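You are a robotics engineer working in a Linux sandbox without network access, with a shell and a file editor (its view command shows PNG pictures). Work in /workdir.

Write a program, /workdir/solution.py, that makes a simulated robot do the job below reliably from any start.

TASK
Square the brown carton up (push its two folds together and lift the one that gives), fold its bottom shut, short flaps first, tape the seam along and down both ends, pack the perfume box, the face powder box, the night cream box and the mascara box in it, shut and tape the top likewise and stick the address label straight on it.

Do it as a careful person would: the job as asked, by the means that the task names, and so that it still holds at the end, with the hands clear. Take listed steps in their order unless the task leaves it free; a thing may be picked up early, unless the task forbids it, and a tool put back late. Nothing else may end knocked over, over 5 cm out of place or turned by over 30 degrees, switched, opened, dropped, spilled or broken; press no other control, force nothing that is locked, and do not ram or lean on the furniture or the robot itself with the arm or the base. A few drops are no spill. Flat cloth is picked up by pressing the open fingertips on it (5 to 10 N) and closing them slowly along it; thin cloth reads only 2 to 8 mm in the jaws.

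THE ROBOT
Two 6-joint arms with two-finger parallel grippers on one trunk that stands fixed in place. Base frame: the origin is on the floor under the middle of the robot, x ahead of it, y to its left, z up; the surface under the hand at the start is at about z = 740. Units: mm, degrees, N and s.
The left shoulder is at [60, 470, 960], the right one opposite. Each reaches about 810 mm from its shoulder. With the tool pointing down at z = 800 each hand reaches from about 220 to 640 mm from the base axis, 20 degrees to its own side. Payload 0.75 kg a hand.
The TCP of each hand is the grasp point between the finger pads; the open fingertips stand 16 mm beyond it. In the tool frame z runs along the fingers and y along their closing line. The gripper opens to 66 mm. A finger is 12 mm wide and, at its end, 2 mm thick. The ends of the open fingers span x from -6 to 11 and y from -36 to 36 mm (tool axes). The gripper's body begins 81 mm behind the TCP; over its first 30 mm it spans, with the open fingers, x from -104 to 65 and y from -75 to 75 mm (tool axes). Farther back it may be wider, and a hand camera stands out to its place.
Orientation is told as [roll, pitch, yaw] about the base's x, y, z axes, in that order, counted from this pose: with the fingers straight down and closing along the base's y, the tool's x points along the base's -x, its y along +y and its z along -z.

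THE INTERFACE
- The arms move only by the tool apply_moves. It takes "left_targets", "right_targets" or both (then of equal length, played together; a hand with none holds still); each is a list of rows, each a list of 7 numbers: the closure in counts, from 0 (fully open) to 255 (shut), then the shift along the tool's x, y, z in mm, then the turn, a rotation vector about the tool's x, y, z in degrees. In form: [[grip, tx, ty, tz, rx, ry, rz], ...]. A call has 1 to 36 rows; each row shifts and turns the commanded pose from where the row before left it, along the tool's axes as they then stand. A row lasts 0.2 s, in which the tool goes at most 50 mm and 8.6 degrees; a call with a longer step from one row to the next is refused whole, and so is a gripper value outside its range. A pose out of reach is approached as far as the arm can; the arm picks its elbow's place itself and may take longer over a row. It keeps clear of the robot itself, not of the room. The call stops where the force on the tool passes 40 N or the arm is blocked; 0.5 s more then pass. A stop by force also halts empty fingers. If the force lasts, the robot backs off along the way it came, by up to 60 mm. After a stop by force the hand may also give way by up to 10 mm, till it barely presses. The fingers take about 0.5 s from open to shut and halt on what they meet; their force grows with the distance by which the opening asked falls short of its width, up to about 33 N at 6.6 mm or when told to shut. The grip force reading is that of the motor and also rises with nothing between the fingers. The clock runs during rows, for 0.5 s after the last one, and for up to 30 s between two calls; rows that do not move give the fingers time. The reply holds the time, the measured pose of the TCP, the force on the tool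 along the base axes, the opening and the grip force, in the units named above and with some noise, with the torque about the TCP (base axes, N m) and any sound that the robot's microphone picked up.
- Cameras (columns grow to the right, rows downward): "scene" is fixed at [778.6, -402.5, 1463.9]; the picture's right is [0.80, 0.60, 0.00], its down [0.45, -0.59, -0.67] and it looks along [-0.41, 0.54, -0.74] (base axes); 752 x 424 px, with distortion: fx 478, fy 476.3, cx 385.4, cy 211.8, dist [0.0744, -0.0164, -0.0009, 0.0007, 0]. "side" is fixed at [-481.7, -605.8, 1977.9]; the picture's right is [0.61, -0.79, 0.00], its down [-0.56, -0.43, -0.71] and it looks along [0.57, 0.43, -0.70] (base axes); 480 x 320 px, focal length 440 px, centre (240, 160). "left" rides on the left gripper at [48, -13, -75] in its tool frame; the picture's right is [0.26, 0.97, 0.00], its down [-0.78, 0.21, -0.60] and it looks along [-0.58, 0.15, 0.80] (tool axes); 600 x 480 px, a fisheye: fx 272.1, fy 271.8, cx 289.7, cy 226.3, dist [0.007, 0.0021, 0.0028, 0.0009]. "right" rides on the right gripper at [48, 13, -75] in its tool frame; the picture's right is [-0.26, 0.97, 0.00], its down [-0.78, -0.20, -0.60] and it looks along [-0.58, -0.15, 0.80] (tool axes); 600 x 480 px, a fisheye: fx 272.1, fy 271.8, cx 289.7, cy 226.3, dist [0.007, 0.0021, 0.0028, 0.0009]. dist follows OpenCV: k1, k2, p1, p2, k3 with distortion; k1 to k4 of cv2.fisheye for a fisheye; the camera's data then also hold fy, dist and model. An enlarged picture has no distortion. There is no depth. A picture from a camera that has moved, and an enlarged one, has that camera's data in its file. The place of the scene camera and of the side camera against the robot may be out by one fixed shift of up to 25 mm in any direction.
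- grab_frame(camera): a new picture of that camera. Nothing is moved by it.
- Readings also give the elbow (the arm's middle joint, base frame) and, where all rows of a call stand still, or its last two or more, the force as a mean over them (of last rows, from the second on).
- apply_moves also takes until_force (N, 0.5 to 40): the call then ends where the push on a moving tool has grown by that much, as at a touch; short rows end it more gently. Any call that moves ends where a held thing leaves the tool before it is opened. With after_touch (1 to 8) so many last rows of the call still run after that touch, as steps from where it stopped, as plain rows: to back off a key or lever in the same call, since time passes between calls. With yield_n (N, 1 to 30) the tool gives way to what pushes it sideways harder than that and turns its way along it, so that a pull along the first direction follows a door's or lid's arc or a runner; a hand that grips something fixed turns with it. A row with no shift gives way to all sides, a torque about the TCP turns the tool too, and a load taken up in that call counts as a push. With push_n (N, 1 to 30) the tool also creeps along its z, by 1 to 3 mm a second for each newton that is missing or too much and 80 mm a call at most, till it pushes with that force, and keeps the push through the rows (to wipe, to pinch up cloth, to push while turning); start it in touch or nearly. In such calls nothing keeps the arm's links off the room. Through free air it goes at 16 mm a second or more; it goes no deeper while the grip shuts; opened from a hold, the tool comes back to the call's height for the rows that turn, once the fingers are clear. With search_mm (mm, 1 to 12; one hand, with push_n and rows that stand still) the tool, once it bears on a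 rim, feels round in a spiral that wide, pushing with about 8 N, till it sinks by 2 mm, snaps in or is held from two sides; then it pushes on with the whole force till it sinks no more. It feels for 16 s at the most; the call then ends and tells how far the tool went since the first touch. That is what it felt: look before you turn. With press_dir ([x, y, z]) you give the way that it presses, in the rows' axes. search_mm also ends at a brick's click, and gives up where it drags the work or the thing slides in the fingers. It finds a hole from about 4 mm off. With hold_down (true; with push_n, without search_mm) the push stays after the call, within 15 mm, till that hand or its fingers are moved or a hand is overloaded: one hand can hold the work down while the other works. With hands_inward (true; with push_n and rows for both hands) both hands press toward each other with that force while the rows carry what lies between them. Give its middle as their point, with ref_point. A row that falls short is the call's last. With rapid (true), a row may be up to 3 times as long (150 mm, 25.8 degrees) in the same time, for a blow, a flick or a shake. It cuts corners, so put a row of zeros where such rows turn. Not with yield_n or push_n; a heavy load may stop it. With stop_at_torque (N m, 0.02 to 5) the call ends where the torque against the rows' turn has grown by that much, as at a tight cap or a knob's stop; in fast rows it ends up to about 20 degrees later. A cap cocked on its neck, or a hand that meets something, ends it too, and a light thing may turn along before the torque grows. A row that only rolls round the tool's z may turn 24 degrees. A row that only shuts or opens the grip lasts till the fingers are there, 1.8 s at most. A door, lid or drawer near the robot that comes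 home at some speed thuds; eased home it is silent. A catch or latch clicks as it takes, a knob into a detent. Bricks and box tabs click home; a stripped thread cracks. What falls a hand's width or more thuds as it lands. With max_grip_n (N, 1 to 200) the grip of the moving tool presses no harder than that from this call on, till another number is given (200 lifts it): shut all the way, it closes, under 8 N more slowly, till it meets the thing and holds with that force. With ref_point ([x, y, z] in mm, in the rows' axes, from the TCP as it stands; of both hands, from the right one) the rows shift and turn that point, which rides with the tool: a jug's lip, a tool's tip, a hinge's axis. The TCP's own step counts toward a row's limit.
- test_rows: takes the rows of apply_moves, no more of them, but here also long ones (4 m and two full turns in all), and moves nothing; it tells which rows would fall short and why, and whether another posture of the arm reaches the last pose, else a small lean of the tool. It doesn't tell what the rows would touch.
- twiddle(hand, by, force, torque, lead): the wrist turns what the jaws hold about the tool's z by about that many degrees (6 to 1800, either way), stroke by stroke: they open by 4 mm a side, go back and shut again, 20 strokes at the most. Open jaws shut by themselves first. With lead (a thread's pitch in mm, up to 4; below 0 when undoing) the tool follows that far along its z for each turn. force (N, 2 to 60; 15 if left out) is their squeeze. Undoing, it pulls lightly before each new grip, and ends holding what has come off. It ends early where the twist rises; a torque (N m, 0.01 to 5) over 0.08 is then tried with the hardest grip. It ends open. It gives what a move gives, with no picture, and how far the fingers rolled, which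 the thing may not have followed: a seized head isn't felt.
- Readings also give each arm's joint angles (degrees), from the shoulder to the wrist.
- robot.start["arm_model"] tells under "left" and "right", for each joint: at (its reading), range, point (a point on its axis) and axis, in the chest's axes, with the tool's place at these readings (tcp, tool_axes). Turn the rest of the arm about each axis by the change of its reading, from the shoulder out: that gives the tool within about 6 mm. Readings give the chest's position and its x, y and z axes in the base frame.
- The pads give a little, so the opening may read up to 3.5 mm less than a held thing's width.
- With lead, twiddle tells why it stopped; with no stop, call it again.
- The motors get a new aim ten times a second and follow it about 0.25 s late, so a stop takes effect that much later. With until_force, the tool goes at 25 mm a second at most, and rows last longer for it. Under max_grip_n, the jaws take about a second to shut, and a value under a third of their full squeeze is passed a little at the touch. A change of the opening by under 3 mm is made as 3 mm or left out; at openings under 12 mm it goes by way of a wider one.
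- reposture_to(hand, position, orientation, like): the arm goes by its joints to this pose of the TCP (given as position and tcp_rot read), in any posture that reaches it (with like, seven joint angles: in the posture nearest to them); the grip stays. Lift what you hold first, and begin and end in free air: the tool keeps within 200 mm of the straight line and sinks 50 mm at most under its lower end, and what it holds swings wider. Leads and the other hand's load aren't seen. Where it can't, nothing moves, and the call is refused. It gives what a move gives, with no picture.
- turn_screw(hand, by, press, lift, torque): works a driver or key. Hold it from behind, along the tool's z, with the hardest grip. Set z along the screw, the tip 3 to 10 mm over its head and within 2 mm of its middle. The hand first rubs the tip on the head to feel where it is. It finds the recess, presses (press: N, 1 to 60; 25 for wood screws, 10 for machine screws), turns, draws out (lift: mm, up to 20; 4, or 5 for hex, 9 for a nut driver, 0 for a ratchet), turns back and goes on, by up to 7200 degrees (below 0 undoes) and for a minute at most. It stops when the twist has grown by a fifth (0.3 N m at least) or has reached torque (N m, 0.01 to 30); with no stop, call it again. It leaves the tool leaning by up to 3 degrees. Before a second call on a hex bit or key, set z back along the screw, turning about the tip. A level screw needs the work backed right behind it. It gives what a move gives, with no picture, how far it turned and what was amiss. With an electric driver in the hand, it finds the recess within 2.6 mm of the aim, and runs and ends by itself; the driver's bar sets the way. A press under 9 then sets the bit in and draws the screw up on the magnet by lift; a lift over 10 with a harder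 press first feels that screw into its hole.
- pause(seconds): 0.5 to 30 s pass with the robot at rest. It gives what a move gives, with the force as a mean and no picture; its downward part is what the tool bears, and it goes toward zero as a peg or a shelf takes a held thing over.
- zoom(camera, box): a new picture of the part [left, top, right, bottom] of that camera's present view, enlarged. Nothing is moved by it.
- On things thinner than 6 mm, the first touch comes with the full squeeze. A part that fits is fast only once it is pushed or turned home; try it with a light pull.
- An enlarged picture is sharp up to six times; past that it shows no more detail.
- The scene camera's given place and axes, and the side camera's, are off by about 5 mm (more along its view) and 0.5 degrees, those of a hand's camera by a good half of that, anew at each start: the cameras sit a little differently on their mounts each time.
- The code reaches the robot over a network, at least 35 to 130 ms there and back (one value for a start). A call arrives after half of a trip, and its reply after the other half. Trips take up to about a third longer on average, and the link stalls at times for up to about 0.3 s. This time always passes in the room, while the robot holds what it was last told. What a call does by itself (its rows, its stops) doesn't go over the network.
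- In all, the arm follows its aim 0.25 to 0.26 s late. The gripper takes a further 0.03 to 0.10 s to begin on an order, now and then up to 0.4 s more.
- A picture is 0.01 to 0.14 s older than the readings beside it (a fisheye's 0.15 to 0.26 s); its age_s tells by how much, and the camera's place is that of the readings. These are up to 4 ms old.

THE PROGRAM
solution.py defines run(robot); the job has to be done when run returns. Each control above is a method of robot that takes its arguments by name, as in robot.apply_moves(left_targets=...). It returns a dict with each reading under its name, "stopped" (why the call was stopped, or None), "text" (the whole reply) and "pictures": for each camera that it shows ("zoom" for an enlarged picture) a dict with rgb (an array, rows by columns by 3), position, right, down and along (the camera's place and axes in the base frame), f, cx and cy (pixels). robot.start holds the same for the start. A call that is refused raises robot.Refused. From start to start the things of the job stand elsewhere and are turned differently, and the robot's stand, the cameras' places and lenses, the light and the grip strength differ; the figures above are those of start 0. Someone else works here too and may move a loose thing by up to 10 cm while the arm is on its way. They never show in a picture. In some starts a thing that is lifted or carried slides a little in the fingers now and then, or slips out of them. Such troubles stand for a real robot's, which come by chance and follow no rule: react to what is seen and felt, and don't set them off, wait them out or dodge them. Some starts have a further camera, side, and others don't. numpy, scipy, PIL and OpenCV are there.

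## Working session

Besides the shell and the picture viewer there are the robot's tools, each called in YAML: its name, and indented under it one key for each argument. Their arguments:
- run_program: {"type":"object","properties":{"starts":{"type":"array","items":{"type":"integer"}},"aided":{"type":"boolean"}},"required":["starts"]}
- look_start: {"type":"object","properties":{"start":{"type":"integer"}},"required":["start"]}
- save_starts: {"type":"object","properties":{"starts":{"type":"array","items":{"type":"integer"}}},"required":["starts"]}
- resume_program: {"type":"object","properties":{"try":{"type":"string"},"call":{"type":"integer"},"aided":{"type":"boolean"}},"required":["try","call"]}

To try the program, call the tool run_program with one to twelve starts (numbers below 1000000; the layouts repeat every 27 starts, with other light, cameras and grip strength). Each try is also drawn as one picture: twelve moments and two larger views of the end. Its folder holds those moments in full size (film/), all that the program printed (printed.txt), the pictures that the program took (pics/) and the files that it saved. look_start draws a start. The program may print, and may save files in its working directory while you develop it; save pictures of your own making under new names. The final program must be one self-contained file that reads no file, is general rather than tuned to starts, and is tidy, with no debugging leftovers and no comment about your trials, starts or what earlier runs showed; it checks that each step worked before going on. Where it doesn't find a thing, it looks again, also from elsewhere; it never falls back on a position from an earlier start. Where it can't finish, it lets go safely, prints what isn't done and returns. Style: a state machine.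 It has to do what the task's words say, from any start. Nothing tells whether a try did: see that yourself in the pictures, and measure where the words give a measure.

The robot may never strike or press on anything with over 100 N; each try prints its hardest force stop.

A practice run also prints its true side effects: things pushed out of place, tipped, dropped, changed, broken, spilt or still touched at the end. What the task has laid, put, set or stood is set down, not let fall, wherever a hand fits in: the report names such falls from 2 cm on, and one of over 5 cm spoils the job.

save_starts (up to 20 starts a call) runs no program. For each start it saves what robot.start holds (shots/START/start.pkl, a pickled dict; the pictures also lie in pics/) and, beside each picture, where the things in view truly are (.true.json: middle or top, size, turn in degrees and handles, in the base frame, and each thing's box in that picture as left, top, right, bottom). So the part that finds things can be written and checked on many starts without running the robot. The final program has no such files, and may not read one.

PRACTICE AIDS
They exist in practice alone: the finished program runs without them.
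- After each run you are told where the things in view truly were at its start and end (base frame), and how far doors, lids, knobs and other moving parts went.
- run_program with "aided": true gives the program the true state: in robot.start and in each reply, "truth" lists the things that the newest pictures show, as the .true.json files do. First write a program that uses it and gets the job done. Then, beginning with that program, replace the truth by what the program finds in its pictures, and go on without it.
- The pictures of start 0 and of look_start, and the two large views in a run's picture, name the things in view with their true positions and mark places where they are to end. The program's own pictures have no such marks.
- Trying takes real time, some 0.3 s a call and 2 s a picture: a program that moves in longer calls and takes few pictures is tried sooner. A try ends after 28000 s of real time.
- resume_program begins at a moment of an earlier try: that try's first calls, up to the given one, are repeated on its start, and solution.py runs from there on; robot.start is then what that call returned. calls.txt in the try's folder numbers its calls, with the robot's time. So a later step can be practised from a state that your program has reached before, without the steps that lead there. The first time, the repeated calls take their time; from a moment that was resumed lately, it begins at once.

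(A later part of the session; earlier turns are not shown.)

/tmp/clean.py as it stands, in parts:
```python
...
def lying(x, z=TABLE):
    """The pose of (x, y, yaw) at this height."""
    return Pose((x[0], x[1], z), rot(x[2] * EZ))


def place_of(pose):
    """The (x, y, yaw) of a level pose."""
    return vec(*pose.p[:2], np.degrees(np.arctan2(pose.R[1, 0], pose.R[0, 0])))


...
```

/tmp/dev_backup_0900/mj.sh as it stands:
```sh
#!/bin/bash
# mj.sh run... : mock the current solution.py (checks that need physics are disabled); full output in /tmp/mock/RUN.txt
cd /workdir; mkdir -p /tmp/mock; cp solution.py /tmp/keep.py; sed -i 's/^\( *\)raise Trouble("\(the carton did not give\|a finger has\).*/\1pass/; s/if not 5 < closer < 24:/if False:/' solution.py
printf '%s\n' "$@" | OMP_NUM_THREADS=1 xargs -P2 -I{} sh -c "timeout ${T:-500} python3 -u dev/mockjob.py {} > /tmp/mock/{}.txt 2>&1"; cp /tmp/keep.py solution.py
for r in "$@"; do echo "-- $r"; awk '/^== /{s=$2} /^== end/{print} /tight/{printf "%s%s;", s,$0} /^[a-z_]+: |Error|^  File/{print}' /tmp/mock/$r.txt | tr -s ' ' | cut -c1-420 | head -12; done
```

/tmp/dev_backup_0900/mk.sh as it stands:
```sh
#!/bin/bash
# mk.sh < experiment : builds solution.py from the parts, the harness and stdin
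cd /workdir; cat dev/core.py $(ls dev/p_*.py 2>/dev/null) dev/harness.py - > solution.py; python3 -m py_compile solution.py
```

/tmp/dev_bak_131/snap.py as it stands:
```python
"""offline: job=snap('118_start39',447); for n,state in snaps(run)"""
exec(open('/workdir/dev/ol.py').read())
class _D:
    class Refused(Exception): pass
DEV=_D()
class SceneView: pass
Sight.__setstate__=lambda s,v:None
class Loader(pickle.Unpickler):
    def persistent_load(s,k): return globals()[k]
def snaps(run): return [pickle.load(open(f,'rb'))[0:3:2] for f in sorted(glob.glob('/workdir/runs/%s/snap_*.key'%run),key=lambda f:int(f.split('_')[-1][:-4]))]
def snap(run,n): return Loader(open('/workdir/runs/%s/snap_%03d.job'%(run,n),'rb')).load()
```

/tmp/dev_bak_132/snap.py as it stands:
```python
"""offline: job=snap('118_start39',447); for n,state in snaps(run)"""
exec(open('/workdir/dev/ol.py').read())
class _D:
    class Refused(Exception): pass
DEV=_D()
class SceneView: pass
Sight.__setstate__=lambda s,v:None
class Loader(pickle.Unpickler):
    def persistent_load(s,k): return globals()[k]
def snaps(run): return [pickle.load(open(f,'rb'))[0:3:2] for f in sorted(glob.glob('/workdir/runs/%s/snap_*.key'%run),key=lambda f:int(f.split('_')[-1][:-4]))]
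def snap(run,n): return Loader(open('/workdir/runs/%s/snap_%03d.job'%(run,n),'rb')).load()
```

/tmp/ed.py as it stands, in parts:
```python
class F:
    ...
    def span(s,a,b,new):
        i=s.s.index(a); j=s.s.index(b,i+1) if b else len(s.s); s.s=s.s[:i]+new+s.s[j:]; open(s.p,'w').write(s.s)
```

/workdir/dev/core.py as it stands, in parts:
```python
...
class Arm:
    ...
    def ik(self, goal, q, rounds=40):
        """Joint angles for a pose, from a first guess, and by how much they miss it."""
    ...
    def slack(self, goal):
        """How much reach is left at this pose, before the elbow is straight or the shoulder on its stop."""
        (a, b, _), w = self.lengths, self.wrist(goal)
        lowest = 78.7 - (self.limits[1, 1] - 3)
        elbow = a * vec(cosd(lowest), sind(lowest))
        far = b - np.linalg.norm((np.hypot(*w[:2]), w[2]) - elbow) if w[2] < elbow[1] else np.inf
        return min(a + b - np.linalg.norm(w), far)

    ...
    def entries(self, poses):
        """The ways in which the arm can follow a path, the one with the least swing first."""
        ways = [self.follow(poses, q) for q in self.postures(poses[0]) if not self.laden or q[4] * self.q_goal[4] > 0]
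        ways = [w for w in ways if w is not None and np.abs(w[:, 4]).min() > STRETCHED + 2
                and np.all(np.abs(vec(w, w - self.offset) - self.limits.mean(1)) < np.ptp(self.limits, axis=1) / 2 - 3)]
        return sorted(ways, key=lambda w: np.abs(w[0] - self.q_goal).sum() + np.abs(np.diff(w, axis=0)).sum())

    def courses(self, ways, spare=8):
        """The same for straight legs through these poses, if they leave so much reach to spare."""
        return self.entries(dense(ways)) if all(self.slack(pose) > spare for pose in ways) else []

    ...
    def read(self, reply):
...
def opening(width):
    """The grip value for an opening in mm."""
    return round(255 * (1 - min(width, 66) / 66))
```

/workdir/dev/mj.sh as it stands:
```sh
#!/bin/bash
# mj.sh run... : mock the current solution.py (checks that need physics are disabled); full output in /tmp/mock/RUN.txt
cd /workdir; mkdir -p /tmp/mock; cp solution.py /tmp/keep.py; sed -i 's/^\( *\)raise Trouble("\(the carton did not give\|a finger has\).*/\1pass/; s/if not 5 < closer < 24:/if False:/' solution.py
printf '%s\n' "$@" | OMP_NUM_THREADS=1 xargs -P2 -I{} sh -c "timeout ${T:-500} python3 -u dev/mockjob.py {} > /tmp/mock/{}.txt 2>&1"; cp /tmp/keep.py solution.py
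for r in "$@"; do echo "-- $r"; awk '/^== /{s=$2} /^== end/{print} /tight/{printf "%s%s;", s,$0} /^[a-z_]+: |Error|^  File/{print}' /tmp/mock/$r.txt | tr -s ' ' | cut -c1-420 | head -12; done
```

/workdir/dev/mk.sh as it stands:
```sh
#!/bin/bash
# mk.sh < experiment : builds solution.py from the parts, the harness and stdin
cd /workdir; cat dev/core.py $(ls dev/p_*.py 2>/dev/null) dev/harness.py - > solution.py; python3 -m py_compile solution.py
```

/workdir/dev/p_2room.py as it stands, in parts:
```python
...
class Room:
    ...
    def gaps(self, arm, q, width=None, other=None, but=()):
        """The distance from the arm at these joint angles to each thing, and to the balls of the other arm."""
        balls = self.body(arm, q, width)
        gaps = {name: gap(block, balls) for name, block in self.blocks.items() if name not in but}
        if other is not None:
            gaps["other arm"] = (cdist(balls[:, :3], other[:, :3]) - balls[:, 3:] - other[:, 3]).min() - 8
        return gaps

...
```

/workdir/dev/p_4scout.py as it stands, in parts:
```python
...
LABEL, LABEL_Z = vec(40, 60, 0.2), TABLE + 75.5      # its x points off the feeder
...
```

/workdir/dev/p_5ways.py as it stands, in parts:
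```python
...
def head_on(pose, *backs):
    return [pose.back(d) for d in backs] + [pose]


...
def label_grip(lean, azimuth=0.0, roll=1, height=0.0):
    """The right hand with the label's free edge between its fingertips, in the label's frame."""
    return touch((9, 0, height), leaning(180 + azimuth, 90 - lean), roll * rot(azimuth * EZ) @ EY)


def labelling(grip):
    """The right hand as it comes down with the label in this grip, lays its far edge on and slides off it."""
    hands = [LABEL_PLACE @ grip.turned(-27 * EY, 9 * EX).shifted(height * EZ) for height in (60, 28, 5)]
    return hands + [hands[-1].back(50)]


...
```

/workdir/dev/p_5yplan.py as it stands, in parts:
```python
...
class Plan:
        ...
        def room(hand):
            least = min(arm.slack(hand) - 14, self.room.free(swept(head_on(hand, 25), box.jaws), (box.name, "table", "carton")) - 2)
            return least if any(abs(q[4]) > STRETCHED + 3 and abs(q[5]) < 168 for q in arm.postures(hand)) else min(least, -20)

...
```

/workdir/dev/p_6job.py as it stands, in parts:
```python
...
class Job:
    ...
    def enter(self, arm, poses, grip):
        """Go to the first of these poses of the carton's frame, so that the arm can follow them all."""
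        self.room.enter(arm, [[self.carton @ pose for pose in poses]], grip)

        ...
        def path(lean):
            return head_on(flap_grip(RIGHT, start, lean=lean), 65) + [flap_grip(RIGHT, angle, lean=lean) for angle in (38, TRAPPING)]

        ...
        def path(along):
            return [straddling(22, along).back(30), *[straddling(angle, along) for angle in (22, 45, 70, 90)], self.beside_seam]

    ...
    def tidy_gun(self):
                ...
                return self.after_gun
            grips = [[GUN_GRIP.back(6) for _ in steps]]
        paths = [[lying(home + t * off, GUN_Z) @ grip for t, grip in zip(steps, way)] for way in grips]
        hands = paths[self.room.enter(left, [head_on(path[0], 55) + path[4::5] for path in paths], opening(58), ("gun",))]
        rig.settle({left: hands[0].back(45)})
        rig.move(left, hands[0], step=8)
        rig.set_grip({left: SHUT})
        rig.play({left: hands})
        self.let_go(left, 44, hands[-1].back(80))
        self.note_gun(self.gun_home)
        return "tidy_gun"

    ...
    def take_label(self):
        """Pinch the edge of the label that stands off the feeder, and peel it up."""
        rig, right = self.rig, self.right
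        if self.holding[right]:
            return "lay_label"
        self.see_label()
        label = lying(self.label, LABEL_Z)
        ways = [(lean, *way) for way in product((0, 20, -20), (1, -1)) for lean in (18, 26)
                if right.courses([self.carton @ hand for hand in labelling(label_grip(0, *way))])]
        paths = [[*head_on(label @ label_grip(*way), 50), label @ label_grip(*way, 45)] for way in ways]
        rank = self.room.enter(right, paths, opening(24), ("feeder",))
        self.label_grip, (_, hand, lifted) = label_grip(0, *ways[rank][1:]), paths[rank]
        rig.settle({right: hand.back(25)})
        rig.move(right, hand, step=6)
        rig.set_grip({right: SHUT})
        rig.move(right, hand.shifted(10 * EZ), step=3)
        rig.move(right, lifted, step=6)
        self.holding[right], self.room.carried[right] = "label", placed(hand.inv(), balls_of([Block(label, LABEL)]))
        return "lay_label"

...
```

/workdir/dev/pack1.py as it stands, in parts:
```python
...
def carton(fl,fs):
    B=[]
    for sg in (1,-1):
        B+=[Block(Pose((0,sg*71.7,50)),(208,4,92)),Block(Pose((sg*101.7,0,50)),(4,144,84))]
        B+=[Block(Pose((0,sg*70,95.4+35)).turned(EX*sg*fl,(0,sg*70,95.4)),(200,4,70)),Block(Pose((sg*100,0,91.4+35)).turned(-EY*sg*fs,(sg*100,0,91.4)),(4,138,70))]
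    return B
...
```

resume_program:
  try: "132_start186"
  call: 1108
  aided: true

```text
start 186: the program ran to its end; ended at 1864 s after 73 calls; force stops 0; side effects: pc carton back top is still touched; picture: runs/142_start186/film.png
truly, at the start (base frame, mm): perfume box middle [330.0, 302.0, 757.0], turned -179.0 degrees; brown carton inside top [448.0, 107.0, 813.0], turned -115.0 degrees; face powder box middle [401.0, -224.0, 752.0], turned -21.0 degrees; night cream box middle [552.0, 250.0, 758.0], turned -74.0 degrees; mascara box middle [350.0, -346.0, 751.0], turned -81.0 degrees; address label middle [532.0, -281.0, 815.0], turned -73.0 degrees; brown carton right bottom flap middle [340.0, -30.0, 744.0], turned to -0.0 degrees (shut 90.0, open 0.0); brown carton right wall middle [410.0, -63.0, 744.0], turned to 2.0 degrees (shut 90.0, open 0.0); brown carton back bottom flap middle [350.0, -1.0, 751.0], turned to 0.0 degrees (shut 90.0, open 0.0); brown carton back wall middle [423.0, -36.0, 751.0], turned to 178.0 degrees (shut 90.0, open 0.0); brown carton right top flap middle [480.0, -96.0, 744.0], turned to -0.0 degrees (shut 90.0, open 0.0); brown carton back top flap middle [497.0, -71.0, 751.0], turned to 0.0 degrees (shut 90.0, open 0.0); brown carton left bottom flap middle [426.0, 151.0, 748.0], turned to 0.0 degrees (shut 90.0, open 0.0); brown carton front bottom flap middle [410.0, 125.0, 742.0], turned to 0.0 degrees (shut 90.0, open 0.0); brown carton left wall middle [496.0, 118.0, 748.0], turned to 2.0 degrees (shut 90.0, open 0.0); brown carton front top flap middle [557.0, 55.0, 742.0], turned to 0.0 degrees (shut 90.0, open 0.0)
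truly, at the end (base frame, mm): brown carton middle [357.0, 170.0, 787.0], turned 21.0 degrees; address label middle [532.0, -281.0, 815.0], turned -73.0 degrees; brown carton back top flap middle [395.0, 69.0, 833.0], turned to 90.0 degrees (shut 90.0, open 0.0); brown carton back wall middle [408.0, 36.0, 787.0], turned to 90.1 degrees (shut 90.0, open 0.0); brown carton right top flap middle [444.0, 127.0, 829.0], turned to 89.7 degrees (shut 90.0, open 0.0); brown carton left top flap middle [321.0, 80.0, 829.0], turned to 89.7 degrees (shut 90.0, open 0.0); brown carton front top flap middle [370.0, 137.0, 833.0], turned to 90.0 degrees (shut 90.0, open 0.0); brown carton back bottom flap middle [395.0, 69.0, 742.0], turned to 90.0 degrees (shut 90.0, open 0.0); brown carton right wall middle [478.0, 139.0, 787.0], turned to 89.9 degrees (shut 90.0, open 0.0); brown carton left wall middle [287.0, 67.0, 787.0], turned to 89.9 degrees (shut 90.0, open 0.0); label feeder middle [592.0, -263.0, 777.0], turned -73.0 degrees; carton leaflet middle [817.0, 54.0, 873.0], turned -80.0 degrees; red tape gun middle [542.0, 443.0, 769.0], turned -22.0 degrees
truly, parts that move: brown carton right bottom flap turns from 90 (shut) to 0 (open) degrees: -0 at the start, -0 to -0 on the way, -0 at the end; brown carton right wall turns from 90 (shut) to 0 (open) degrees: 2 at the start, 2 to 89.9 on the way, 89.9 at the end; brown carton back bottom flap turns from 90 (shut) to 0 (open) degrees: 0 at the start, 0 to 90 on the way, 90 at the end; brown carton back wall turns from 90 (shut) to 0 (open) degrees: 178 at the start, 90.1 to 178 on the way, 90.1 at the end; brown carton right top flap turns from 90 (shut) to 0 (open) degrees: -0 at the start, -0 to 89.8 on the way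, 89.7 at the end; brown carton back top flap turns from 90 (shut) to 0 (open) degrees: 0 at the start, 0 to 90.2 on the way, 90 at the end; brown carton left bottom flap turns from 90 (shut) to 0 (open) degrees: 0 at the start, 0 to 0 on the way, 0 at the end; brown carton front bottom flap turns from 90 (shut) to 0 (open) degrees: 0 at the start, 0 to 0 on the way, 0 at the end
ow the measured one
  gun ([542.0, 443.0, 769.0], [[449.0, 462.0, 769.0]], -22.0, 0)
== back_off (call 1165, 1846 s)
  gun ([542.0, 443.0, 769.0], [[449.0, 462.0, 769.0]], -22.0, 0)
== tidy_gun (call 1168, 1849 s)
   tidy [458.9 455.1 -23. ] 0.9849624060150376 0.0 [482.4 436.3 -21. ]
  gun ([542.0, 443.0, 769.0], [[449.0, 462.0, 769.0]], -22.0, 0)
== end at check_tape (call 1181, 1864 s) 2 to do
----------------------------------------------------------------------------------------------------------------------------------------------------------------------------------------------------------------------------------------------------------------------------------------------------------------------------------------------------------------------------------------------------------------------------------------------------------------------------------------------------------------------------------------------------------------------------------------------------------------------------------------------------------------------------------------------------------------------------------------------------------------------------------------------------------------------------------------------------------------------------------------------------------------------------------------------------------------------------------------------------------------------------------------------------------------------------------------------------------------------------------------------------------------------------------------------------------------------------------------------------------------------------------------------------------------------------------------------------------------------------------------------------------------------------------------------------------------------------------------------------------------------------------------------------------------------------------------------------------------------------------------------------------------------------------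--------------------------------------------------------------------------------------------------------------------------------------------------------------------------------------------------------------------------------------------------------------------------------------------------------------------------------------------------------------------------------------------------------------------------------------------------------------------------------------------------
```

```bash
cd /workdir; grep -v "^---" runs/142_start186/printed.txt | cut -c1-200 | tail -n +4; rm -f runs/142_start186/snap_*
```

```text
  gun ([572.0, 365.0, 789.0], [[489.0, 408.0, 772.0]], -27.0, 90)
[448.1 306.4 -28.6] 0.96 -21.6
== tidy_gun (call 1131, 1809 s)
   tidy [448.1 306.2 -28.6] 0.9526184538653366 -21.6 [482.4 436.3 -21. ]
   enter left 3 [  7.  21. 108.  15.  32. -34.] [ 21.  39. 103. -73.  57.  49.] 29
    0 45.3 (0 -2 0) ([574.0, 381.0, 793.0], 83)
    5 45.3 (-2 0 -1) ([571.0, 400.0, 796.0], 73)
    10 45.3 (-2 1 0) ([572.0, 417.0, 799.0], 64)
    15 45.3 (-1 3 0) ([573.0, 435.0, 800.0], 55)
    20 45.3 (-1 3 0) ([574.0, 451.0, 798.0], 46)
    25 45.3 (-2 2 -1) ([574.0, 466.0, 795.0], 37)
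   [1162 stop: stopped in row 5 (left hand): the held thing left the tool; the comman]
tidy_gun: stopped in row 5 (left hand): the held thing left the tool; the commanded pose is now the measured one
  gun ([542.0, 443.0, 769.0], [[449.0, 462.0, 769.0]], -22.0, 0)
== back_off (call 1165, 1846 s)
  gun ([542.0, 443.0, 769.0], [[449.0, 462.0, 769.0]], -22.0, 0)
== tidy_gun (call 1168, 1849 s)
   tidy [458.9 455.1 -23. ] 0.9849624060150376 0.0 [482.4 436.3 -21. ]
  gun ([542.0, 443.0, 769.0], [[449.0, 462.0, 769.0]], -22.0, 0)
== end at check_tape (call 1181, 1864 s) 2 to do
```

```bash
cd /workdir && sed -i 's/self.let_go(left, 44, hands\[-1\].back(80))/self.let_go(left, min(left.width + 20, 66), hands[-1].back(80))/' dev/p_6job.py && cat > /tmp/g3.py <<'E'
exec(open('/workdir/dev/snap.py').read())
j=snap('132_start167',1057); R=j.right; label=lying(j.label,LABEL_Z); print(j.label,LABEL_Z,place_of(j.carton))
for roll in (1,-1):
  for az in (-50,-35,-20,0,20,35,50):
    out=[]
    for lean in (18,26,34,42,50):
        way=(lean,az,roll); p=[*head_on(label@label_grip(*way),40),label@label_grip(*way,45)]; c=R.courses(p,8)
        out.append(max((min((round(v),k[:3]) for q in qs for k,v in j.room.gaps(R,q,24,None,('feeder',)).items()) for qs in c),default=None))
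    print(roll,az,bool(R.courses([j.carton@h for h in labelling(label_grip(0,az,roll))])),out)
E
python3 /tmp/g3.py; grep -h -A3 "== take_label" runs/1[23]*/printed.txt | grep "enter right" | awk '{print $3,$NF}' | tr '\n' ';'; grep -h "label in hand" runs/1[23]*/printed.txt | tr -s ' ' | cut -c15- | head -20
```

```text
[ 455.2 -317.2  205.4] 815.5 [366.  148.4  24.6]
1 -50 False [(33, 'tab'), (49, 'tab'), (55, 'clu'), (59, 'clu'), (59, 'clu')]
1 -35 False [(25, 'clu'), (28, 'clu'), (37, 'clu'), (41, 'clu'), (42, 'clu')]
1 -20 False [(-3, 'clu'), (19, 'clu'), (19, 'clu'), (22, 'clu'), (24, 'clu')]
1 0 True [(-20, 'clu'), (-13, 'clu'), (-11, 'clu'), (6, 'clu'), None]
1 20 True [(-20, 'clu'), (-17, 'clu'), (-13, 'clu'), (3, 'clu'), (7, 'clu')]
1 35 True [(-20, 'clu'), (-20, 'clu'), (-18, 'clu'), (-11, 'clu'), (-1, 'clu')]
1 50 True [(-27, 'clu'), (-16, 'clu'), (-14, 'clu'), (-8, 'clu'), (4, 'clu')]
-1 -50 False [(23, 'clu'), (28, 'clu'), (38, 'clu'), (51, 'clu'), (63, 'clu')]
-1 -35 False [(1, 'clu'), (18, 'clu'), (35, 'clu'), (51, 'clu'), (54, 'clu')]
-1 -20 False [(7, 'clu'), (25, 'clu'), (25, 'clu'), (28, 'clu'), (36, 'clu')]
-1 0 True [(-20, 'clu'), (-13, 'clu'), (-7, 'clu'), (11, 'clu'), None]
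-1 20 True [(-19, 'clu'), (-15, 'clu'), (-12, 'clu'), (1, 'clu'), (7, 'clu')]
-1 35 True [(-20, 'clu'), (-19, 'clu'), (-15, 'clu'), (-12, 'clu'), (-7, 'clu')]
-1 50 True [(-27, 'clu'), (-17, 'clu'), (-16, 'clu'), (-10, 'clu'), (0, 'clu')]
0 33;0 33;0 33;0 32;0 33;0 33;9 38;9 20;0 33;0 18;0 33;0 33;0 33;0 15;1 22;0 23;0 33;0 33;9 19;0 24;0 33;0 33;0 65;0 65;0 65;0 33;0 33;0 33;1 36;0 33;0 33;5 19;3 -13;3 -13;3 -14;3 -14;0 32;0 33;8 33;0 33;0 22;0 23;0 30; [ 0.5 -1.9 -0.8] 0.89
 [ 2.2 -0. -0.9] 0.88
 [-2.2 -4.1 -5. ] 0.84
 [-0.4 0.8 -0.3] 0.84
 [-1. -0.5 -0.3] 0.9
 [ 1.5 0.7 -0.5] 0.89
 [ 2.5 5.3 -1.6] 0.84
 [-0.1 -1. -3.1] 0.88
 [-0.1 2.2 -2.4] 0.67
 [ 2. -2.4 -0.4] 0.89
 [-0.1 3.6 -0.4] 0.91
 [-3.3 -0.9 0.3 0.6 -1. -1.7] 0.89
 [ 0.5 0.4 0.5 0.4 -1.3 -0.9] 0.88
 [-1. -1.5 -1.1 0.4 0.1 -1.5] 0.91
 [-0. -0.6 0.6 0.1 -1. -1.9] 0.9
 [-1.1 -2.4 -0. 0.4 -0.2 -0.9] 0.89
 [-2.7 -1. -0.9 0.4 -0.8 -1.7] 0.88
 [-1.3 -1.9 -0.8 0.2 -0.2 -1. ] 0.9
 [-1.3 -0.1 0.7 0.2 0.5 -2. ] 0.89
 [-2.7 4.9 -1.6 -0.1 0.3 -0.9] 0.89
```

```bash
cd /workdir && cat > /tmp/e.py <<'E'
import sys; sys.path.insert(0,'/workdir/dev'); from ed import F
f=F('p_6job.py')
f.span('''        ways = [(lean, *way) for way in product((0, 20, -20)''','''        self.label_grip, (_, hand''','''        sides = [side for side in product((0, 20, -10, -20, 35, -35), (1, -1))
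                 if right.courses([self.carton @ hand for hand in labelling(label_grip(0, *side))], 12 - self.room.leeway)]
        ways = [(lean, *side) for lean in (18, 26, 34, 42) for side in sides]
        paths = [[*head_on(label @ label_grip(*way), 42), label @ label_grip(*way, 45)] for way in ways]
        rank = self.room.enter(right, paths, opening(27), ("feeder",))
''')
E
python3 /tmp/e.py; grep -n "def courses" -A14 dev/core.py; cat >> /tmp/g3.py <<'E'
for az in (0,-10,-15,-20,-35):
  for roll in (1,-1):
    H=[j.carton@h for h in labelling(label_grip(0,az,roll))]; print(az,roll,[round(R.slack(h)) for h in H],[bool(R.courses(H,s)) for s in (12,8,4,0)],[R.ik(h,R.entries([j.carton@labelling(label_grip(0,0,roll))[0]])[0])[0].round() for h in H[:1]])
E
python3 /tmp/g3.py | tail -10
```

```text
212:    def courses(self, ways, spare=8):
213-        """The same for straight legs through these poses, if they leave so much reach to spare."""
214-        return self.entries(dense(ways)) if all(self.slack(pose) > spare for pose in ways) else []
215-
216-    @property
217-    def laden(self):
218-        """Whether the load is so heavy that the wrist has to keep its way of bending, and the hand its tilt."""
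219-        return self.load[0] > 0
220-
221-    def read(self, reply):
222-        n = self.name
223-        turn = Rotation.from_euler("xyz", reply[n + "_tcp_rot"], degrees=True).as_matrix()
224-        self.reading = Pose(reply[n + "_position"], turn @ TOOL_DOWN)
225-        self.q = self.ik(self.reading, vec(reply[n + "_joint angles"])[self.JOINTS], 3)[0]
226-        self.width = reply[n + "_width"]
1 20 True [(-20, 'clu'), (-17, 'clu'), (-13, 'clu'), (3, 'clu'), (7, 'clu')]
1 35 True [(-20, 'clu'), (-20, 'clu'), (-18, 'clu'), (-11, 'clu'), (-1, 'clu')]
1 50 True [(-27, 'clu'), (-16, 'clu'), (-14, 'clu'), (-8, 'clu'), (4, 'clu')]
-1 -50 False [(23, 'clu'), (28, 'clu'), (38, 'clu'), (51, 'clu'), (63, 'clu')]
-1 -35 False [(1, 'clu'), (18, 'clu'), (35, 'clu'), (51, 'clu'), (54, 'clu')]
-1 -20 False [(7, 'clu'), (25, 'clu'), (25, 'clu'), (28, 'clu'), (36, 'clu')]
-1 0 True [(-20, 'clu'), (-13, 'clu'), (-7, 'clu'), (11, 'clu'), None]
-1 20 True [(-19, 'clu'), (-15, 'clu'), (-12, 'clu'), (1, 'clu'), (7, 'clu')]
-1 35 True [(-20, 'clu'), (-19, 'clu'), (-15, 'clu'), (-12, 'clu'), (-7, 'clu')]
-1 50 True [(-27, 'clu'), (-17, 'clu'), (-16, 'clu'), (-10, 'clu'), (0, 'clu')]Traceback (most recent call last):
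  File "/tmp/g3.py", line 12, in <module>
    H=[j.carton@h for h in labelling(label_grip(0,az,roll))]; print(az,roll,[round(R.slack(h)) for h in H],[bool(R.courses(H,s)) for s in (12,8,4,0)],[R.ik(h,R.entries([j.carton@labelling(label_grip(0,0,roll))[0]])[0])[0].round() for h in H[:1]])
                                                                                                                                                       ~~~~^^^^^^^^^^^^^^^^^^^^^^^^^^^^^^^^^^^^^^^^^^^^^^^^^^^^^^^^^^^^^^^
  File "<string>", line 152, in ik
  File "<string>", line 138, in chain
ValueError: operands could not be broadcast together with shapes (6,3) (1,1,6) 
```

```bash
cd /workdir && sed -i 's/,\[R.ik(h,R.entries.*$/,[c[0].round() for c in R.entries(H[:1])])/; s/^for roll in (1,-1):/for roll in ():/' /tmp/g3.py; python3 /tmp/g3.py | tail -10
```

```text
0 1 [74, 68, 61, 94] [True, True, True, True] [array([ 75.,  45.,  71., -77.,  45.,  11.]), array([  75.,   45.,   71.,  103.,  -45., -169.])]
0 -1 [80, 74, 67, 100] [True, True, True, True] [array([ 74.,  44.,  73., 101., -44.,  13.]), array([  74.,   44.,   73.,  -79.,   44., -168.])]
-10 1 [42, 37, 30, 54] [True, True, True, True] [array([ 77.,  52.,  58., -70.,  58.,   3.])]
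-10 -1 [49, 44, 37, 61] [True, True, True, True] [array([ 77.,  51.,  61., 109., -57.,   5.])]
-15 1 [25, 20, 14, 33] [True, True, True, True] [array([ 78.,  57.,  49., -68.,  66.,  -1.])]
-15 -1 [32, 27, 21, 40] [True, True, True, True] [array([ 78.,  55.,  53., 111., -64.,   1.])]
-20 1 [7, 2, -4, 11] [False, False, False, False] [array([ 79.,  63.,  37., -66.,  73.,  -6.])]
-20 -1 [15, 10, 4, 18] [False, False, False, True] [array([ 78.,  60.,  43., 113., -72.,  -4.])]
-35 1 [-48, -54, -59, -59] [False, False, False, False] []
-35 -1 [-40, -46, -51, -51] [False, False, False, False] []
```

```bash
cd /workdir && sed -i 's/labelling(label_grip(0, \*side))\], 12 - self.room.leeway)\]/labelling(label_grip(0, *side))])]/' dev/p_6job.py && (echo "END='done'"; cat dev/std.txt) | dev/mk.sh && T=550 dev/mj.sh 132_start167 132_start191; tail -n 12 /tmp/mock/132_start167.txt | cut -c1-160; ls runs | grep "^1[23]" | awk -F_start '$1>=124{print $2%27}' | sort -n | uniq -c | awk '{printf "%s ",$2}'
```

```text
-- 132_start167
== end at done (call 1008, 1566 s) 0 to do
-- 132_start191
turn_box: face powder box [630.6 -72.8 110.5]
== end at done (call 1003, 1533 s) 0 to do
   enter right 15 [  38.   19.  152. -145.   57.  -96.] [  33.   14.  146. -145.   47. -103.] 24
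== lay_label (call 942, 1460 s)
   enter right 0 [ 77.  58.  47. 111. -67.  -4.] [ 81.  58.  54. 109. -68.   5.] 15
   label in hand [0. 0. 0. 0. 0. 0.] 1
   enter left 0 [39. 33. 71. 14. 82. 64.] [39. 37. 76. 14. 73. 62.] 149
== press_label (call 970, 1508 s)
== check_label (call 992, 1536 s)
   route right 606
   label on lid [0. 0. 0.] 1
== finish (call 1007, 1566 s)
== end at done (call 1008, 1566 s) 0 to do
----------------------------------------------------------------------------------------------------------------------------------------------------------------
0 1 2 4 5 6 7 9 11 12 13 14 16 17 18 19 20 21 22 24 25 26 
```

run_program:
  starts: [221,212,199,219,197,204,203,196]
  aided: true

```text
start 221: the program ran to its end; ended at 2093 s after 1236 calls; force stops 0; side effects: none; picture: runs/143_start221/film.png
truly, at the start (base frame, mm): brown carton middle [338.0, 12.0, 742.0], turned -67.0 degrees; perfume box middle [298.0, 293.0, 757.0], turned 179.0 degrees; brown carton inside top [301.0, -4.0, 813.0], turned -67.0 degrees; face powder box middle [318.0, -303.0, 752.0], turned 164.0 degrees; night cream box middle [384.0, 250.0, 758.0], turned 120.0 degrees; mascara box middle [550.0, 5.0, 751.0], turned -106.0 degrees; address label middle [456.0, -315.0, 815.0], turned -64.0 degrees; brown carton back bottom flap middle [316.0, -149.0, 751.0], turned to 0.0 degrees (shut 90.0, open 0.0); brown carton right bottom flap middle [331.0, -175.0, 744.0], turned to -0.0 degrees (shut 90.0, open 0.0); brown carton back wall middle [391.0, -118.0, 751.0], turned to 178.0 degrees (shut 90.0, open 0.0); brown carton right wall middle [403.0, -146.0, 744.0], turned to 2.0 degrees (shut 90.0, open 0.0); label feeder middle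 [513.0, -287.0, 777.0], turned -64.0 degrees; brown carton left wall middle [326.0, 39.0, 748.0], turned to 2.0 degrees (shut 90.0, open 0.0); brown carton left top flap middle [398.0, 69.0, 748.0], turned to 0.0 degrees (shut 90.0, open 0.0); brown carton back top flap middle [467.0, -86.0, 751.0], turned to 0.0 degrees (shut 90.0, open 0.0); brown carton left bottom flap middle [255.0, 10.0, 748.0], turned to 0.0 degrees (shut 90.0, open 0.0)
truly, at the end (base frame, mm): brown carton middle [355.0, 195.0, 787.0], turned 27.0 degrees; address label middle [405.0, 100.0, 835.0], turned -62.0 degrees; pink sponge pack middle [405.0, -410.0, 785.0], turned -90.0 degrees; purple sponge pack middle [305.0, -410.0, 785.0], turned -90.0 degrees; red tape gun middle [454.0, 449.0, 769.0], turned 8.0 degrees; orange sponge pack middle [505.0, -410.0, 785.0], turned -90.0 degrees; hook rack sign middle [345.0, -625.0, 766.0], turned -90.0 degrees; label feeder middle [513.0, -287.0, 777.0], turned -65.0 degrees; hook rack base middle [465.0, -625.0, 751.0], turned -90.0 degrees; notched bar middle [280.0, -625.0, 749.0], turned -90.0 degrees; brown carton front top flap middle [371.0, 163.0, 833.0], turned to 90.1 degrees (shut 90.0, open 0.0); brown carton right top flap middle [447.0, 161.0, 829.0], turned to 89.9 degrees (shut 90.0, open 0.0)
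truly, parts that move: brown carton back bottom flap turns from 90 (shut) to 0 (open) degrees: 0 at the start, -1.5 to 90.3 on the way, 90 at the end; brown carton right bottom flap turns from 90 (shut) to 0 (open) degrees: -0 at the start, -0.4 to 101.1 on the way, 89.7 at the end; brown carton back wall turns from 90 (shut) to 0 (open) degrees: 178 at the start, 45 to 178 on the way, 90.5 at the end; brown carton right wall turns from 90 (shut) to 0 (open) degrees: 2 at the start, 2 to 135 on the way, 89.5 at the end; brown carton left wall turns from 90 (shut) to 0 (open) degrees: 2 at the start, 2 to 135 on the way, 89.5 at the end; brown carton left top flap turns from 90 (shut) to 0 (open) degrees: 0 at the start, 0 to 104.2 on the way, 89.9 at the end; brown carton back top flap turns from 90 (shut) to 0 (open) degrees: 0 at the start, -83.8 to 90.3 on the way, 90.2 at the end; brown carton left bottom flap turns from 90 (shut) to 0 (open) degrees: 0 at the start, 0 to 90.4 on the way, 89.6 at the end
 146
== press_label (call 1195, 2027 s)
== check_label (call 1220, 2059 s)
   route right 315
   label on lid [-1.1  0.1  0.7] 0.9
  L end w 6.4 ('in tool', array([ 73.5, 568.8, 290.1]), 'on carton', array([  2.1, -33.5,  47.6]), 'yaw -89.3', 'tilt', 0, [60.0, 40.0, 0.0], [835.0, 835.0]) dev [-1.  0.  4.] [3.5 0.4 2. ] snap
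== finish (call 1235, 2092 s)
== end at done (call 1236, 2093 s) 0 to do
------------------------------------------------------------------------------------------------------------------------------------------------------------------------------------------------------------------------------------------------------------------------------------------------------------------------------------------------------------------------------------------------------------------------------------------------------------------------------------------------------------------------------------------------------------------------------------------------------------------------------------------------------------------------------------------------------------------------------------------------------------------------------------------------------------------------------------------------------------------------------------------------------------------------------------------------------------------------------------------------------------------------------------------------------------------------------------------------------------------------------------------------------------------------------------------------------------------------------------------------------------------------------------------------------------------------------------------------------------------------------------------------------------------------------------------------------------------------------------------------------------------------------------------------------------------------------------------------------------------------------------------------------------------------------------------------------------------------------------------------------------------------------------------------------------------------------------------------------------------------------------------------------------------------------------------------------------------------------------------------------------------------------------------------------------------------------------------------------------------------------------------------------------------------------------

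start 212: the program ran to its end; ended at 1938 s after 1186 calls; force stops 0; side effects: none; picture: runs/143_start212/film.png
truly, at the start (base frame, mm): brown carton middle [396.0, 142.0, 742.0], turned -93.0 degrees; perfume box middle [291.0, 291.0, 757.0], turned 5.0 degrees; brown carton inside top [357.0, 144.0, 813.0], turned -93.0 degrees; face powder box middle [469.0, -153.0, 752.0], turned 93.0 degrees; night cream box middle [382.0, 387.0, 758.0], turned 132.0 degrees; mascara box middle [659.0, 105.0, 751.0], turned -132.0 degrees; address label middle [537.0, -133.0, 815.0], turned -103.0 degrees; brown carton back wall middle [389.0, 2.0, 751.0], turned to 178.0 degrees (shut 90.0, open 0.0); brown carton back bottom flap middle [308.0, 6.0, 751.0], turned to 0.0 degrees (shut 90.0, open 0.0); brown carton back top flap middle [470.0, -2.0, 751.0], turned to 0.0 degrees (shut 90.0, open 0.0); brown carton front bottom flap middle [315.0, 146.0, 742.0], turned to 0.0 degrees (shut 90.0, open 0.0); brown carton left bottom flap middle [320.0, 176.0, 748.0], turned to 0.0 degrees (shut 90.0, open 0.0); brown carton left wall middle [398.0, 172.0, 748.0], turned to 2.0 degrees (shut 90.0, open 0.0); brown carton front top flap middle [477.0, 138.0, 742.0], turned to 0.0 degrees (shut 90.0, open 0.0); purple sponge pack middle [355.0, -310.0, 785.0], turned -90.0 degrees; label feeder middle [598.0, -147.0, 777.0], turned -103.0 degrees
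truly, at the end (base frame, mm): brown carton middle [358.0, 165.0, 787.0], turned 21.0 degrees; address label middle [394.0, 64.0, 835.0], turned -68.0 degrees; hook rack sign middle [395.0, -525.0, 766.0], turned -90.0 degrees; notched bar middle [330.0, -525.0, 749.0], turned -90.0 degrees; purple sponge pack middle [355.0, -310.0, 785.0], turned -90.0 degrees; pink sponge pack middle [455.0, -310.0, 785.0], turned -90.0 degrees; hook rack base middle [515.0, -525.0, 751.0], turned -90.0 degrees; red tape gun middle [557.0, 520.0, 769.0], turned 9.0 degrees; orange sponge pack middle [555.0, -310.0, 785.0], turned -90.0 degrees; saddle hook middle [406.0, -725.0, 771.0], turned -90.0 degrees; brown carton front top flap middle [371.0, 132.0, 833.0], turned to 90.1 degrees (shut 90.0, open 0.0)
truly, parts that move: brown carton back wall turns from 90 (shut) to 0 (open) degrees: 178 at the start, 45 to 178 on the way, 90.2 at the end; brown carton back bottom flap turns from 90 (shut) to 0 (open) degrees: 0 at the start, -1.5 to 90.3 on the way, 90 at the end; brown carton back top flap turns from 90 (shut) to 0 (open) degrees: 0 at the start, -83.1 to 90.3 on the way, 90.2 at the end; brown carton front bottom flap turns from 90 (shut) to 0 (open) degrees: 0 at the start, -1.5 to 90.4 on the way, 90 at the end; brown carton left bottom flap turns from 90 (shut) to 0 (open) degrees: 0 at the start, 0 to 90.7 on the way, 89.7 at the end; brown carton left wall turns from 90 (shut) to 0 (open) degrees: 2 at the start, 2 to 135 on the way, 89.8 at the end; brown carton front top flap turns from 90 (shut) to 0 (open) degrees: 0 at the start, -84.3 to 90.3 on the way, 90.1 at the end; brown carton left top flap turns from 90 (shut) to 0 (open) degrees: 0 at the start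, 0 to 100.1 on the way, 89.8 at the end
6. 14. 83. 61.] 155
== press_label (call 1142, 1867 s)
== check_label (call 1167, 1897 s)
   label on lid [-2.7 -0.8  0.7] 0.99
  L end w 6.2 ('in tool', array([ 87.9, 534.9, 277.8]), 'on carton', array([ -4.9, -36.3,  47.6]), 'yaw -88.8', 'tilt', 0, [60.0, 40.0, 0.0], [835.0, 835.0]) dev [ 0. -0.  1.] [ 0.7  1.3 -1.3] snap
== finish (call 1185, 1937 s)
== end at done (call 1186, 1938 s) 0 to do
----------------------------------------------------------------------------------------------------------------------------------------------------------------------------------------------------------------------------------------------------------------------------------------------------------------------------------------------------------------------------------------------------------------------------------------------------------------------------------------------------------------------------------------------------------------------------------------------------------------------------------------------------------------------------------------------------------------------------------------------------------------------------------------------------------------------------------------------------------------------------------------------------------------------------------------------------------------------------------------------------------------------------------------------------------------------------------------------------------------------------------------------------------------------------------------------------------------------------------------------------------------------------------------------------------------------------------------------------------------------------------------------------------------------------------------------------------------------------------------------------------------------------------------------------------------------------------------------------------------------------------------------------------------------------------------------------------------------------------------------------------------------------------------------------------------------------------------------------------------------------------------------------------------------------------------------------------------------------------------------------------------------------------------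--------------------------------------------------------------------------------------------------------------------------------------------

start 199: the program ran to its end; ended at 2026 s after 1221 calls; force stops 0; side effects: none; picture: runs/143_start199/film.png
truly, at the start (base frame, mm): perfume box middle [328.0, 230.0, 757.0], turned 154.0 degrees; brown carton inside top [444.0, 112.0, 813.0], turned -97.0 degrees; face powder box middle [309.0, 63.0, 752.0], turned -85.0 degrees; night cream box middle [504.0, 302.0, 758.0], turned -117.0 degrees; mascara box middle [366.0, -187.0, 751.0], turned 131.0 degrees; address label middle [542.0, -229.0, 815.0], turned -85.0 degrees; brown carton back bottom flap middle [385.0, -22.0, 751.0], turned to 0.0 degrees (shut 90.0, open 0.0); brown carton right bottom flap middle [386.0, -52.0, 744.0], turned to -0.0 degrees (shut 90.0, open 0.0); brown carton back wall middle [466.0, -32.0, 751.0], turned to 178.0 degrees (shut 90.0, open 0.0); brown carton right wall middle [462.0, -62.0, 744.0], turned to 2.0 degrees (shut 90.0, open 0.0); brown carton front bottom flap middle [402.0, 117.0, 742.0], turned to 0.0 degrees (shut 90.0, open 0.0); brown carton back top flap middle [547.0, -42.0, 751.0], turned to 0.0 degrees (shut 90.0, open 0.0); brown carton right top flap middle [539.0, -71.0, 744.0], turned to -0.0 degrees (shut 90.0, open 0.0); brown carton left bottom flap middle [410.0, 147.0, 748.0], turned to 0.0 degrees (shut 90.0, open 0.0); brown carton left wall middle [487.0, 137.0, 748.0], turned to 2.0 degrees (shut 90.0, open 0.0); brown carton front top flap middle [564.0, 97.0, 742.0], turned to 0.0 degrees (shut 90.0, open 0.0)
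truly, at the end (base frame, mm): brown carton middle [354.0, 155.0, 787.0], turned 19.0 degrees; address label middle [387.0, 53.0, 835.0], turned -70.0 degrees; purple sponge pack middle [355.0, -410.0, 785.0], turned -90.0 degrees; pink sponge pack middle [455.0, -410.0, 785.0], turned -90.0 degrees; hook rack sign middle [395.0, -625.0, 766.0], turned -90.0 degrees; red tape gun middle [527.0, 417.0, 769.0], turned 1.0 degrees; orange sponge pack middle [555.0, -410.0, 785.0], turned -90.0 degrees; notched bar middle [330.0, -625.0, 749.0], turned -90.0 degrees; hook rack base middle [515.0, -625.0, 751.0], turned -90.0 degrees
truly, parts that move: brown carton back bottom flap turns from 90 (shut) to 0 (open) degrees: 0 at the start, -1.5 to 90.3 on the way, 90 at the end; brown carton right bottom flap turns from 90 (shut) to 0 (open) degrees: -0 at the start, -0.1 to 104.9 on the way, 89.7 at the end; brown carton back wall turns from 90 (shut) to 0 (open) degrees: 178 at the start, 45 to 178 on the way, 90.5 at the end; brown carton right wall turns from 90 (shut) to 0 (open) degrees: 2 at the start, 2 to 135 on the way, 89.5 at the end; brown carton front bottom flap turns from 90 (shut) to 0 (open) degrees: 0 at the start, -1.5 to 90.3 on the way, 90 at the end; brown carton back top flap turns from 90 (shut) to 0 (open) degrees: 0 at the start, -85.1 to 90.3 on the way, 90.2 at the end; brown carton right top flap turns from 90 (shut) to 0 (open) degrees: -0 at the start, -0.4 to 91.8 on the way, 89.9 at the end; brown carton left bottom flap turns from 90 (shut) to 0 (open) degrees: 0 at the start, 0 to 90 on the way, 89.7 at the end
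48. 56. 14. 83. 61.] 174
== press_label (call 1163, 1943 s)
== check_label (call 1196, 1980 s)
   label on lid [-1.6 -1.   1.3] 0.94
  L end w 6.1 ('in tool', array([ 90.3, 522.1, 277.2]), 'on carton', array([ -1. , -39.7,  47.6]), 'yaw -89.2', 'tilt', 0, [60.0, 40.0, 0.0], [835.0, 835.0]) dev [-1.  1.  0.] [ 0.6 -0.6 -3.6]
== finish (call 1220, 2024 s)
== end at done (call 1221, 2025 s) 0 to do
---------------------------------------------------------------------------------------------------------------------------------------------------------------------------------------------------------------------------------------------------------------------------------------------------------------------------------------------------------------------------------------------------------------------------------------------------------------------------------------------------------------------------------------------------------------------------------------------------------------------------------------------------------------------------------------------------------------------------------------------------------------------------------------------------------------------------------------------------------------------------------------------------------------------------------------------------------------------------------------------------------------------------------------------------------------------------------------------------------------------------------------------------------------------------------------------------------------------------------------------------------------------------------------------------------------------------------------------------------------------------------------------------------------------------------------------------------------------------------------------------------------------------------------------------------------------------------------------------------------------------------------------------------------------------------------------------------------------------------------------------------------------------------------------------------------------------------------------------------------------------------------------------------------------------------------------------------------------------------------------------------------------------------------------------------------------------------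---------------------------------------------------------------------------------------------------

start 219: the program ran to its end; ended at 2261 s after 1280 calls; force stops 0; side effects: none; picture: runs/143_start219/film.png
truly, at the start (base frame, mm): perfume box middle [330.0, 335.0, 757.0], turned 33.0 degrees; brown carton inside top [299.0, 114.0, 813.0], turned -90.0 degrees; face powder box middle [339.0, -241.0, 752.0], turned 61.0 degrees; night cream box middle [463.0, 367.0, 758.0], turned -73.0 degrees; mascara box middle [582.0, -60.0, 751.0], turned -133.0 degrees; address label middle [416.0, -238.0, 815.0], turned -77.0 degrees; brown carton back wall middle [339.0, -26.0, 751.0], turned to 178.0 degrees (shut 90.0, open 0.0); brown carton right wall middle [339.0, -56.0, 744.0], turned to 2.0 degrees (shut 90.0, open 0.0); brown carton back top flap middle [420.0, -26.0, 751.0], turned to 0.0 degrees (shut 90.0, open 0.0); brown carton right top flap middle [416.0, -56.0, 744.0], turned to -0.0 degrees (shut 90.0, open 0.0); brown carton back bottom flap middle [257.0, -26.0, 751.0], turned to 0.0 degrees (shut 90.0, open 0.0); brown carton right bottom flap middle [261.0, -56.0, 744.0], turned to -0.0 degrees (shut 90.0, open 0.0); brown carton front top flap middle [420.0, 114.0, 742.0], turned to 0.0 degrees (shut 90.0, open 0.0); brown carton left wall middle [338.0, 144.0, 748.0], turned to 2.0 degrees (shut 90.0, open 0.0); label feeder middle [477.0, -224.0, 777.0], turned -77.0 degrees; brown carton front bottom flap middle [257.0, 114.0, 742.0], turned to 0.0 degrees (shut 90.0, open 0.0)
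truly, at the end (base frame, mm): brown carton middle [364.0, 168.0, 787.0], turned 24.0 degrees; address label middle [406.0, 72.0, 835.0], turned -64.0 degrees; pink sponge pack middle [405.0, -360.0, 785.0], turned -90.0 degrees; hook rack sign middle [345.0, -575.0, 766.0], turned -90.0 degrees; purple sponge pack middle [305.0, -360.0, 785.0], turned -90.0 degrees; red tape gun middle [493.0, 490.0, 769.0], turned 8.0 degrees; orange sponge pack middle [505.0, -360.0, 785.0], turned -90.0 degrees; hook rack base middle [465.0, -575.0, 751.0], turned -90.0 degrees; notched bar middle [280.0, -575.0, 749.0], turned -90.0 degrees; label feeder middle [477.0, -224.0, 777.0], turned -77.0 degrees; brown carton front top flap middle [378.0, 136.0, 833.0], turned to 90.1 degrees (shut 90.0, open 0.0)
truly, parts that move: brown carton back wall turns from 90 (shut) to 0 (open) degrees: 178 at the start, 45 to 178 on the way, 91.1 at the end; brown carton right wall turns from 90 (shut) to 0 (open) degrees: 2 at the start, 2 to 135 on the way, 88.9 at the end; brown carton back top flap turns from 90 (shut) to 0 (open) degrees: 0 at the start, -82 to 90.3 on the way, 90.2 at the end; brown carton right top flap turns from 90 (shut) to 0 (open) degrees: -0 at the start, -1.1 to 94 on the way, 89.9 at the end; brown carton back bottom flap turns from 90 (shut) to 0 (open) degrees: 0 at the start, -1.9 to 90.3 on the way, 90 at the end; brown carton right bottom flap turns from 90 (shut) to 0 (open) degrees: -0 at the start, -0.9 to 95.2 on the way, 89.7 at the end; brown carton front top flap turns from 90 (shut) to 0 (open) degrees: 0 at the start, -85.4 to 90.3 on the way, 90.1 at the end; brown carton left wall turns from 90 (shut) to 0 (open) degrees: 2 at the start,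 2 to 135 on the way, 88.9 at the end
2. 48. 56. 14. 82. 63.] 176
== press_label (call 1238, 2194 s)
== check_label (call 1263, 2226 s)
   label on lid [-2.9 -0.1  1.7] 0.99
  L end w 6.4 ('in tool', array([ 71.9, 542.2, 286.6]), 'on carton', array([ -3.6, -34.6,  47.6]), 'yaw -88.1', 'tilt', 0, [60.0, 40.0, 0.0], [835.0, 835.0]) dev [-1. -1.  2.] [4.2 0.2 1.6]
== finish (call 1279, 2260 s)
== end at done (call 1280, 2261 s) 0 to do
-------------------------------------------------------------------------------------------------------------------------------------------------------------------------------------------------------------------------------------------------------------------------------------------------------------------------------------------------------------------------------------------------------------------------------------------------------------------------------------------------------------------------------------------------------------------------------------------------------------------------------------------------------------------------------------------------------------------------------------------------------------------------------------------------------------------------------------------------------------------------------------------------------------------------------------------------------------------------------------------------------------------------------------------------------------------------------------------------------------------------------------------------------------------------------------------------------------------------------------------------------------------------------------------------------------------------------------------------------------------------------------------------------------------------------------------------------------------------------------------------------------------------------------------------------------------------------------------------------------------------------------------------------------------------------------------------------------------------------------------------------------------------------------------------------------------------------------------------------------------------------------------------------------------------------------------------------------------------------------------------------------------------------------------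-----------------------------------------------------------------------------------------------------------------------------------------

start 197: the program ran to its end; ended at 2110 s after 1226 calls; force stops 0; side effects: none; picture: runs/143_start197/film.png
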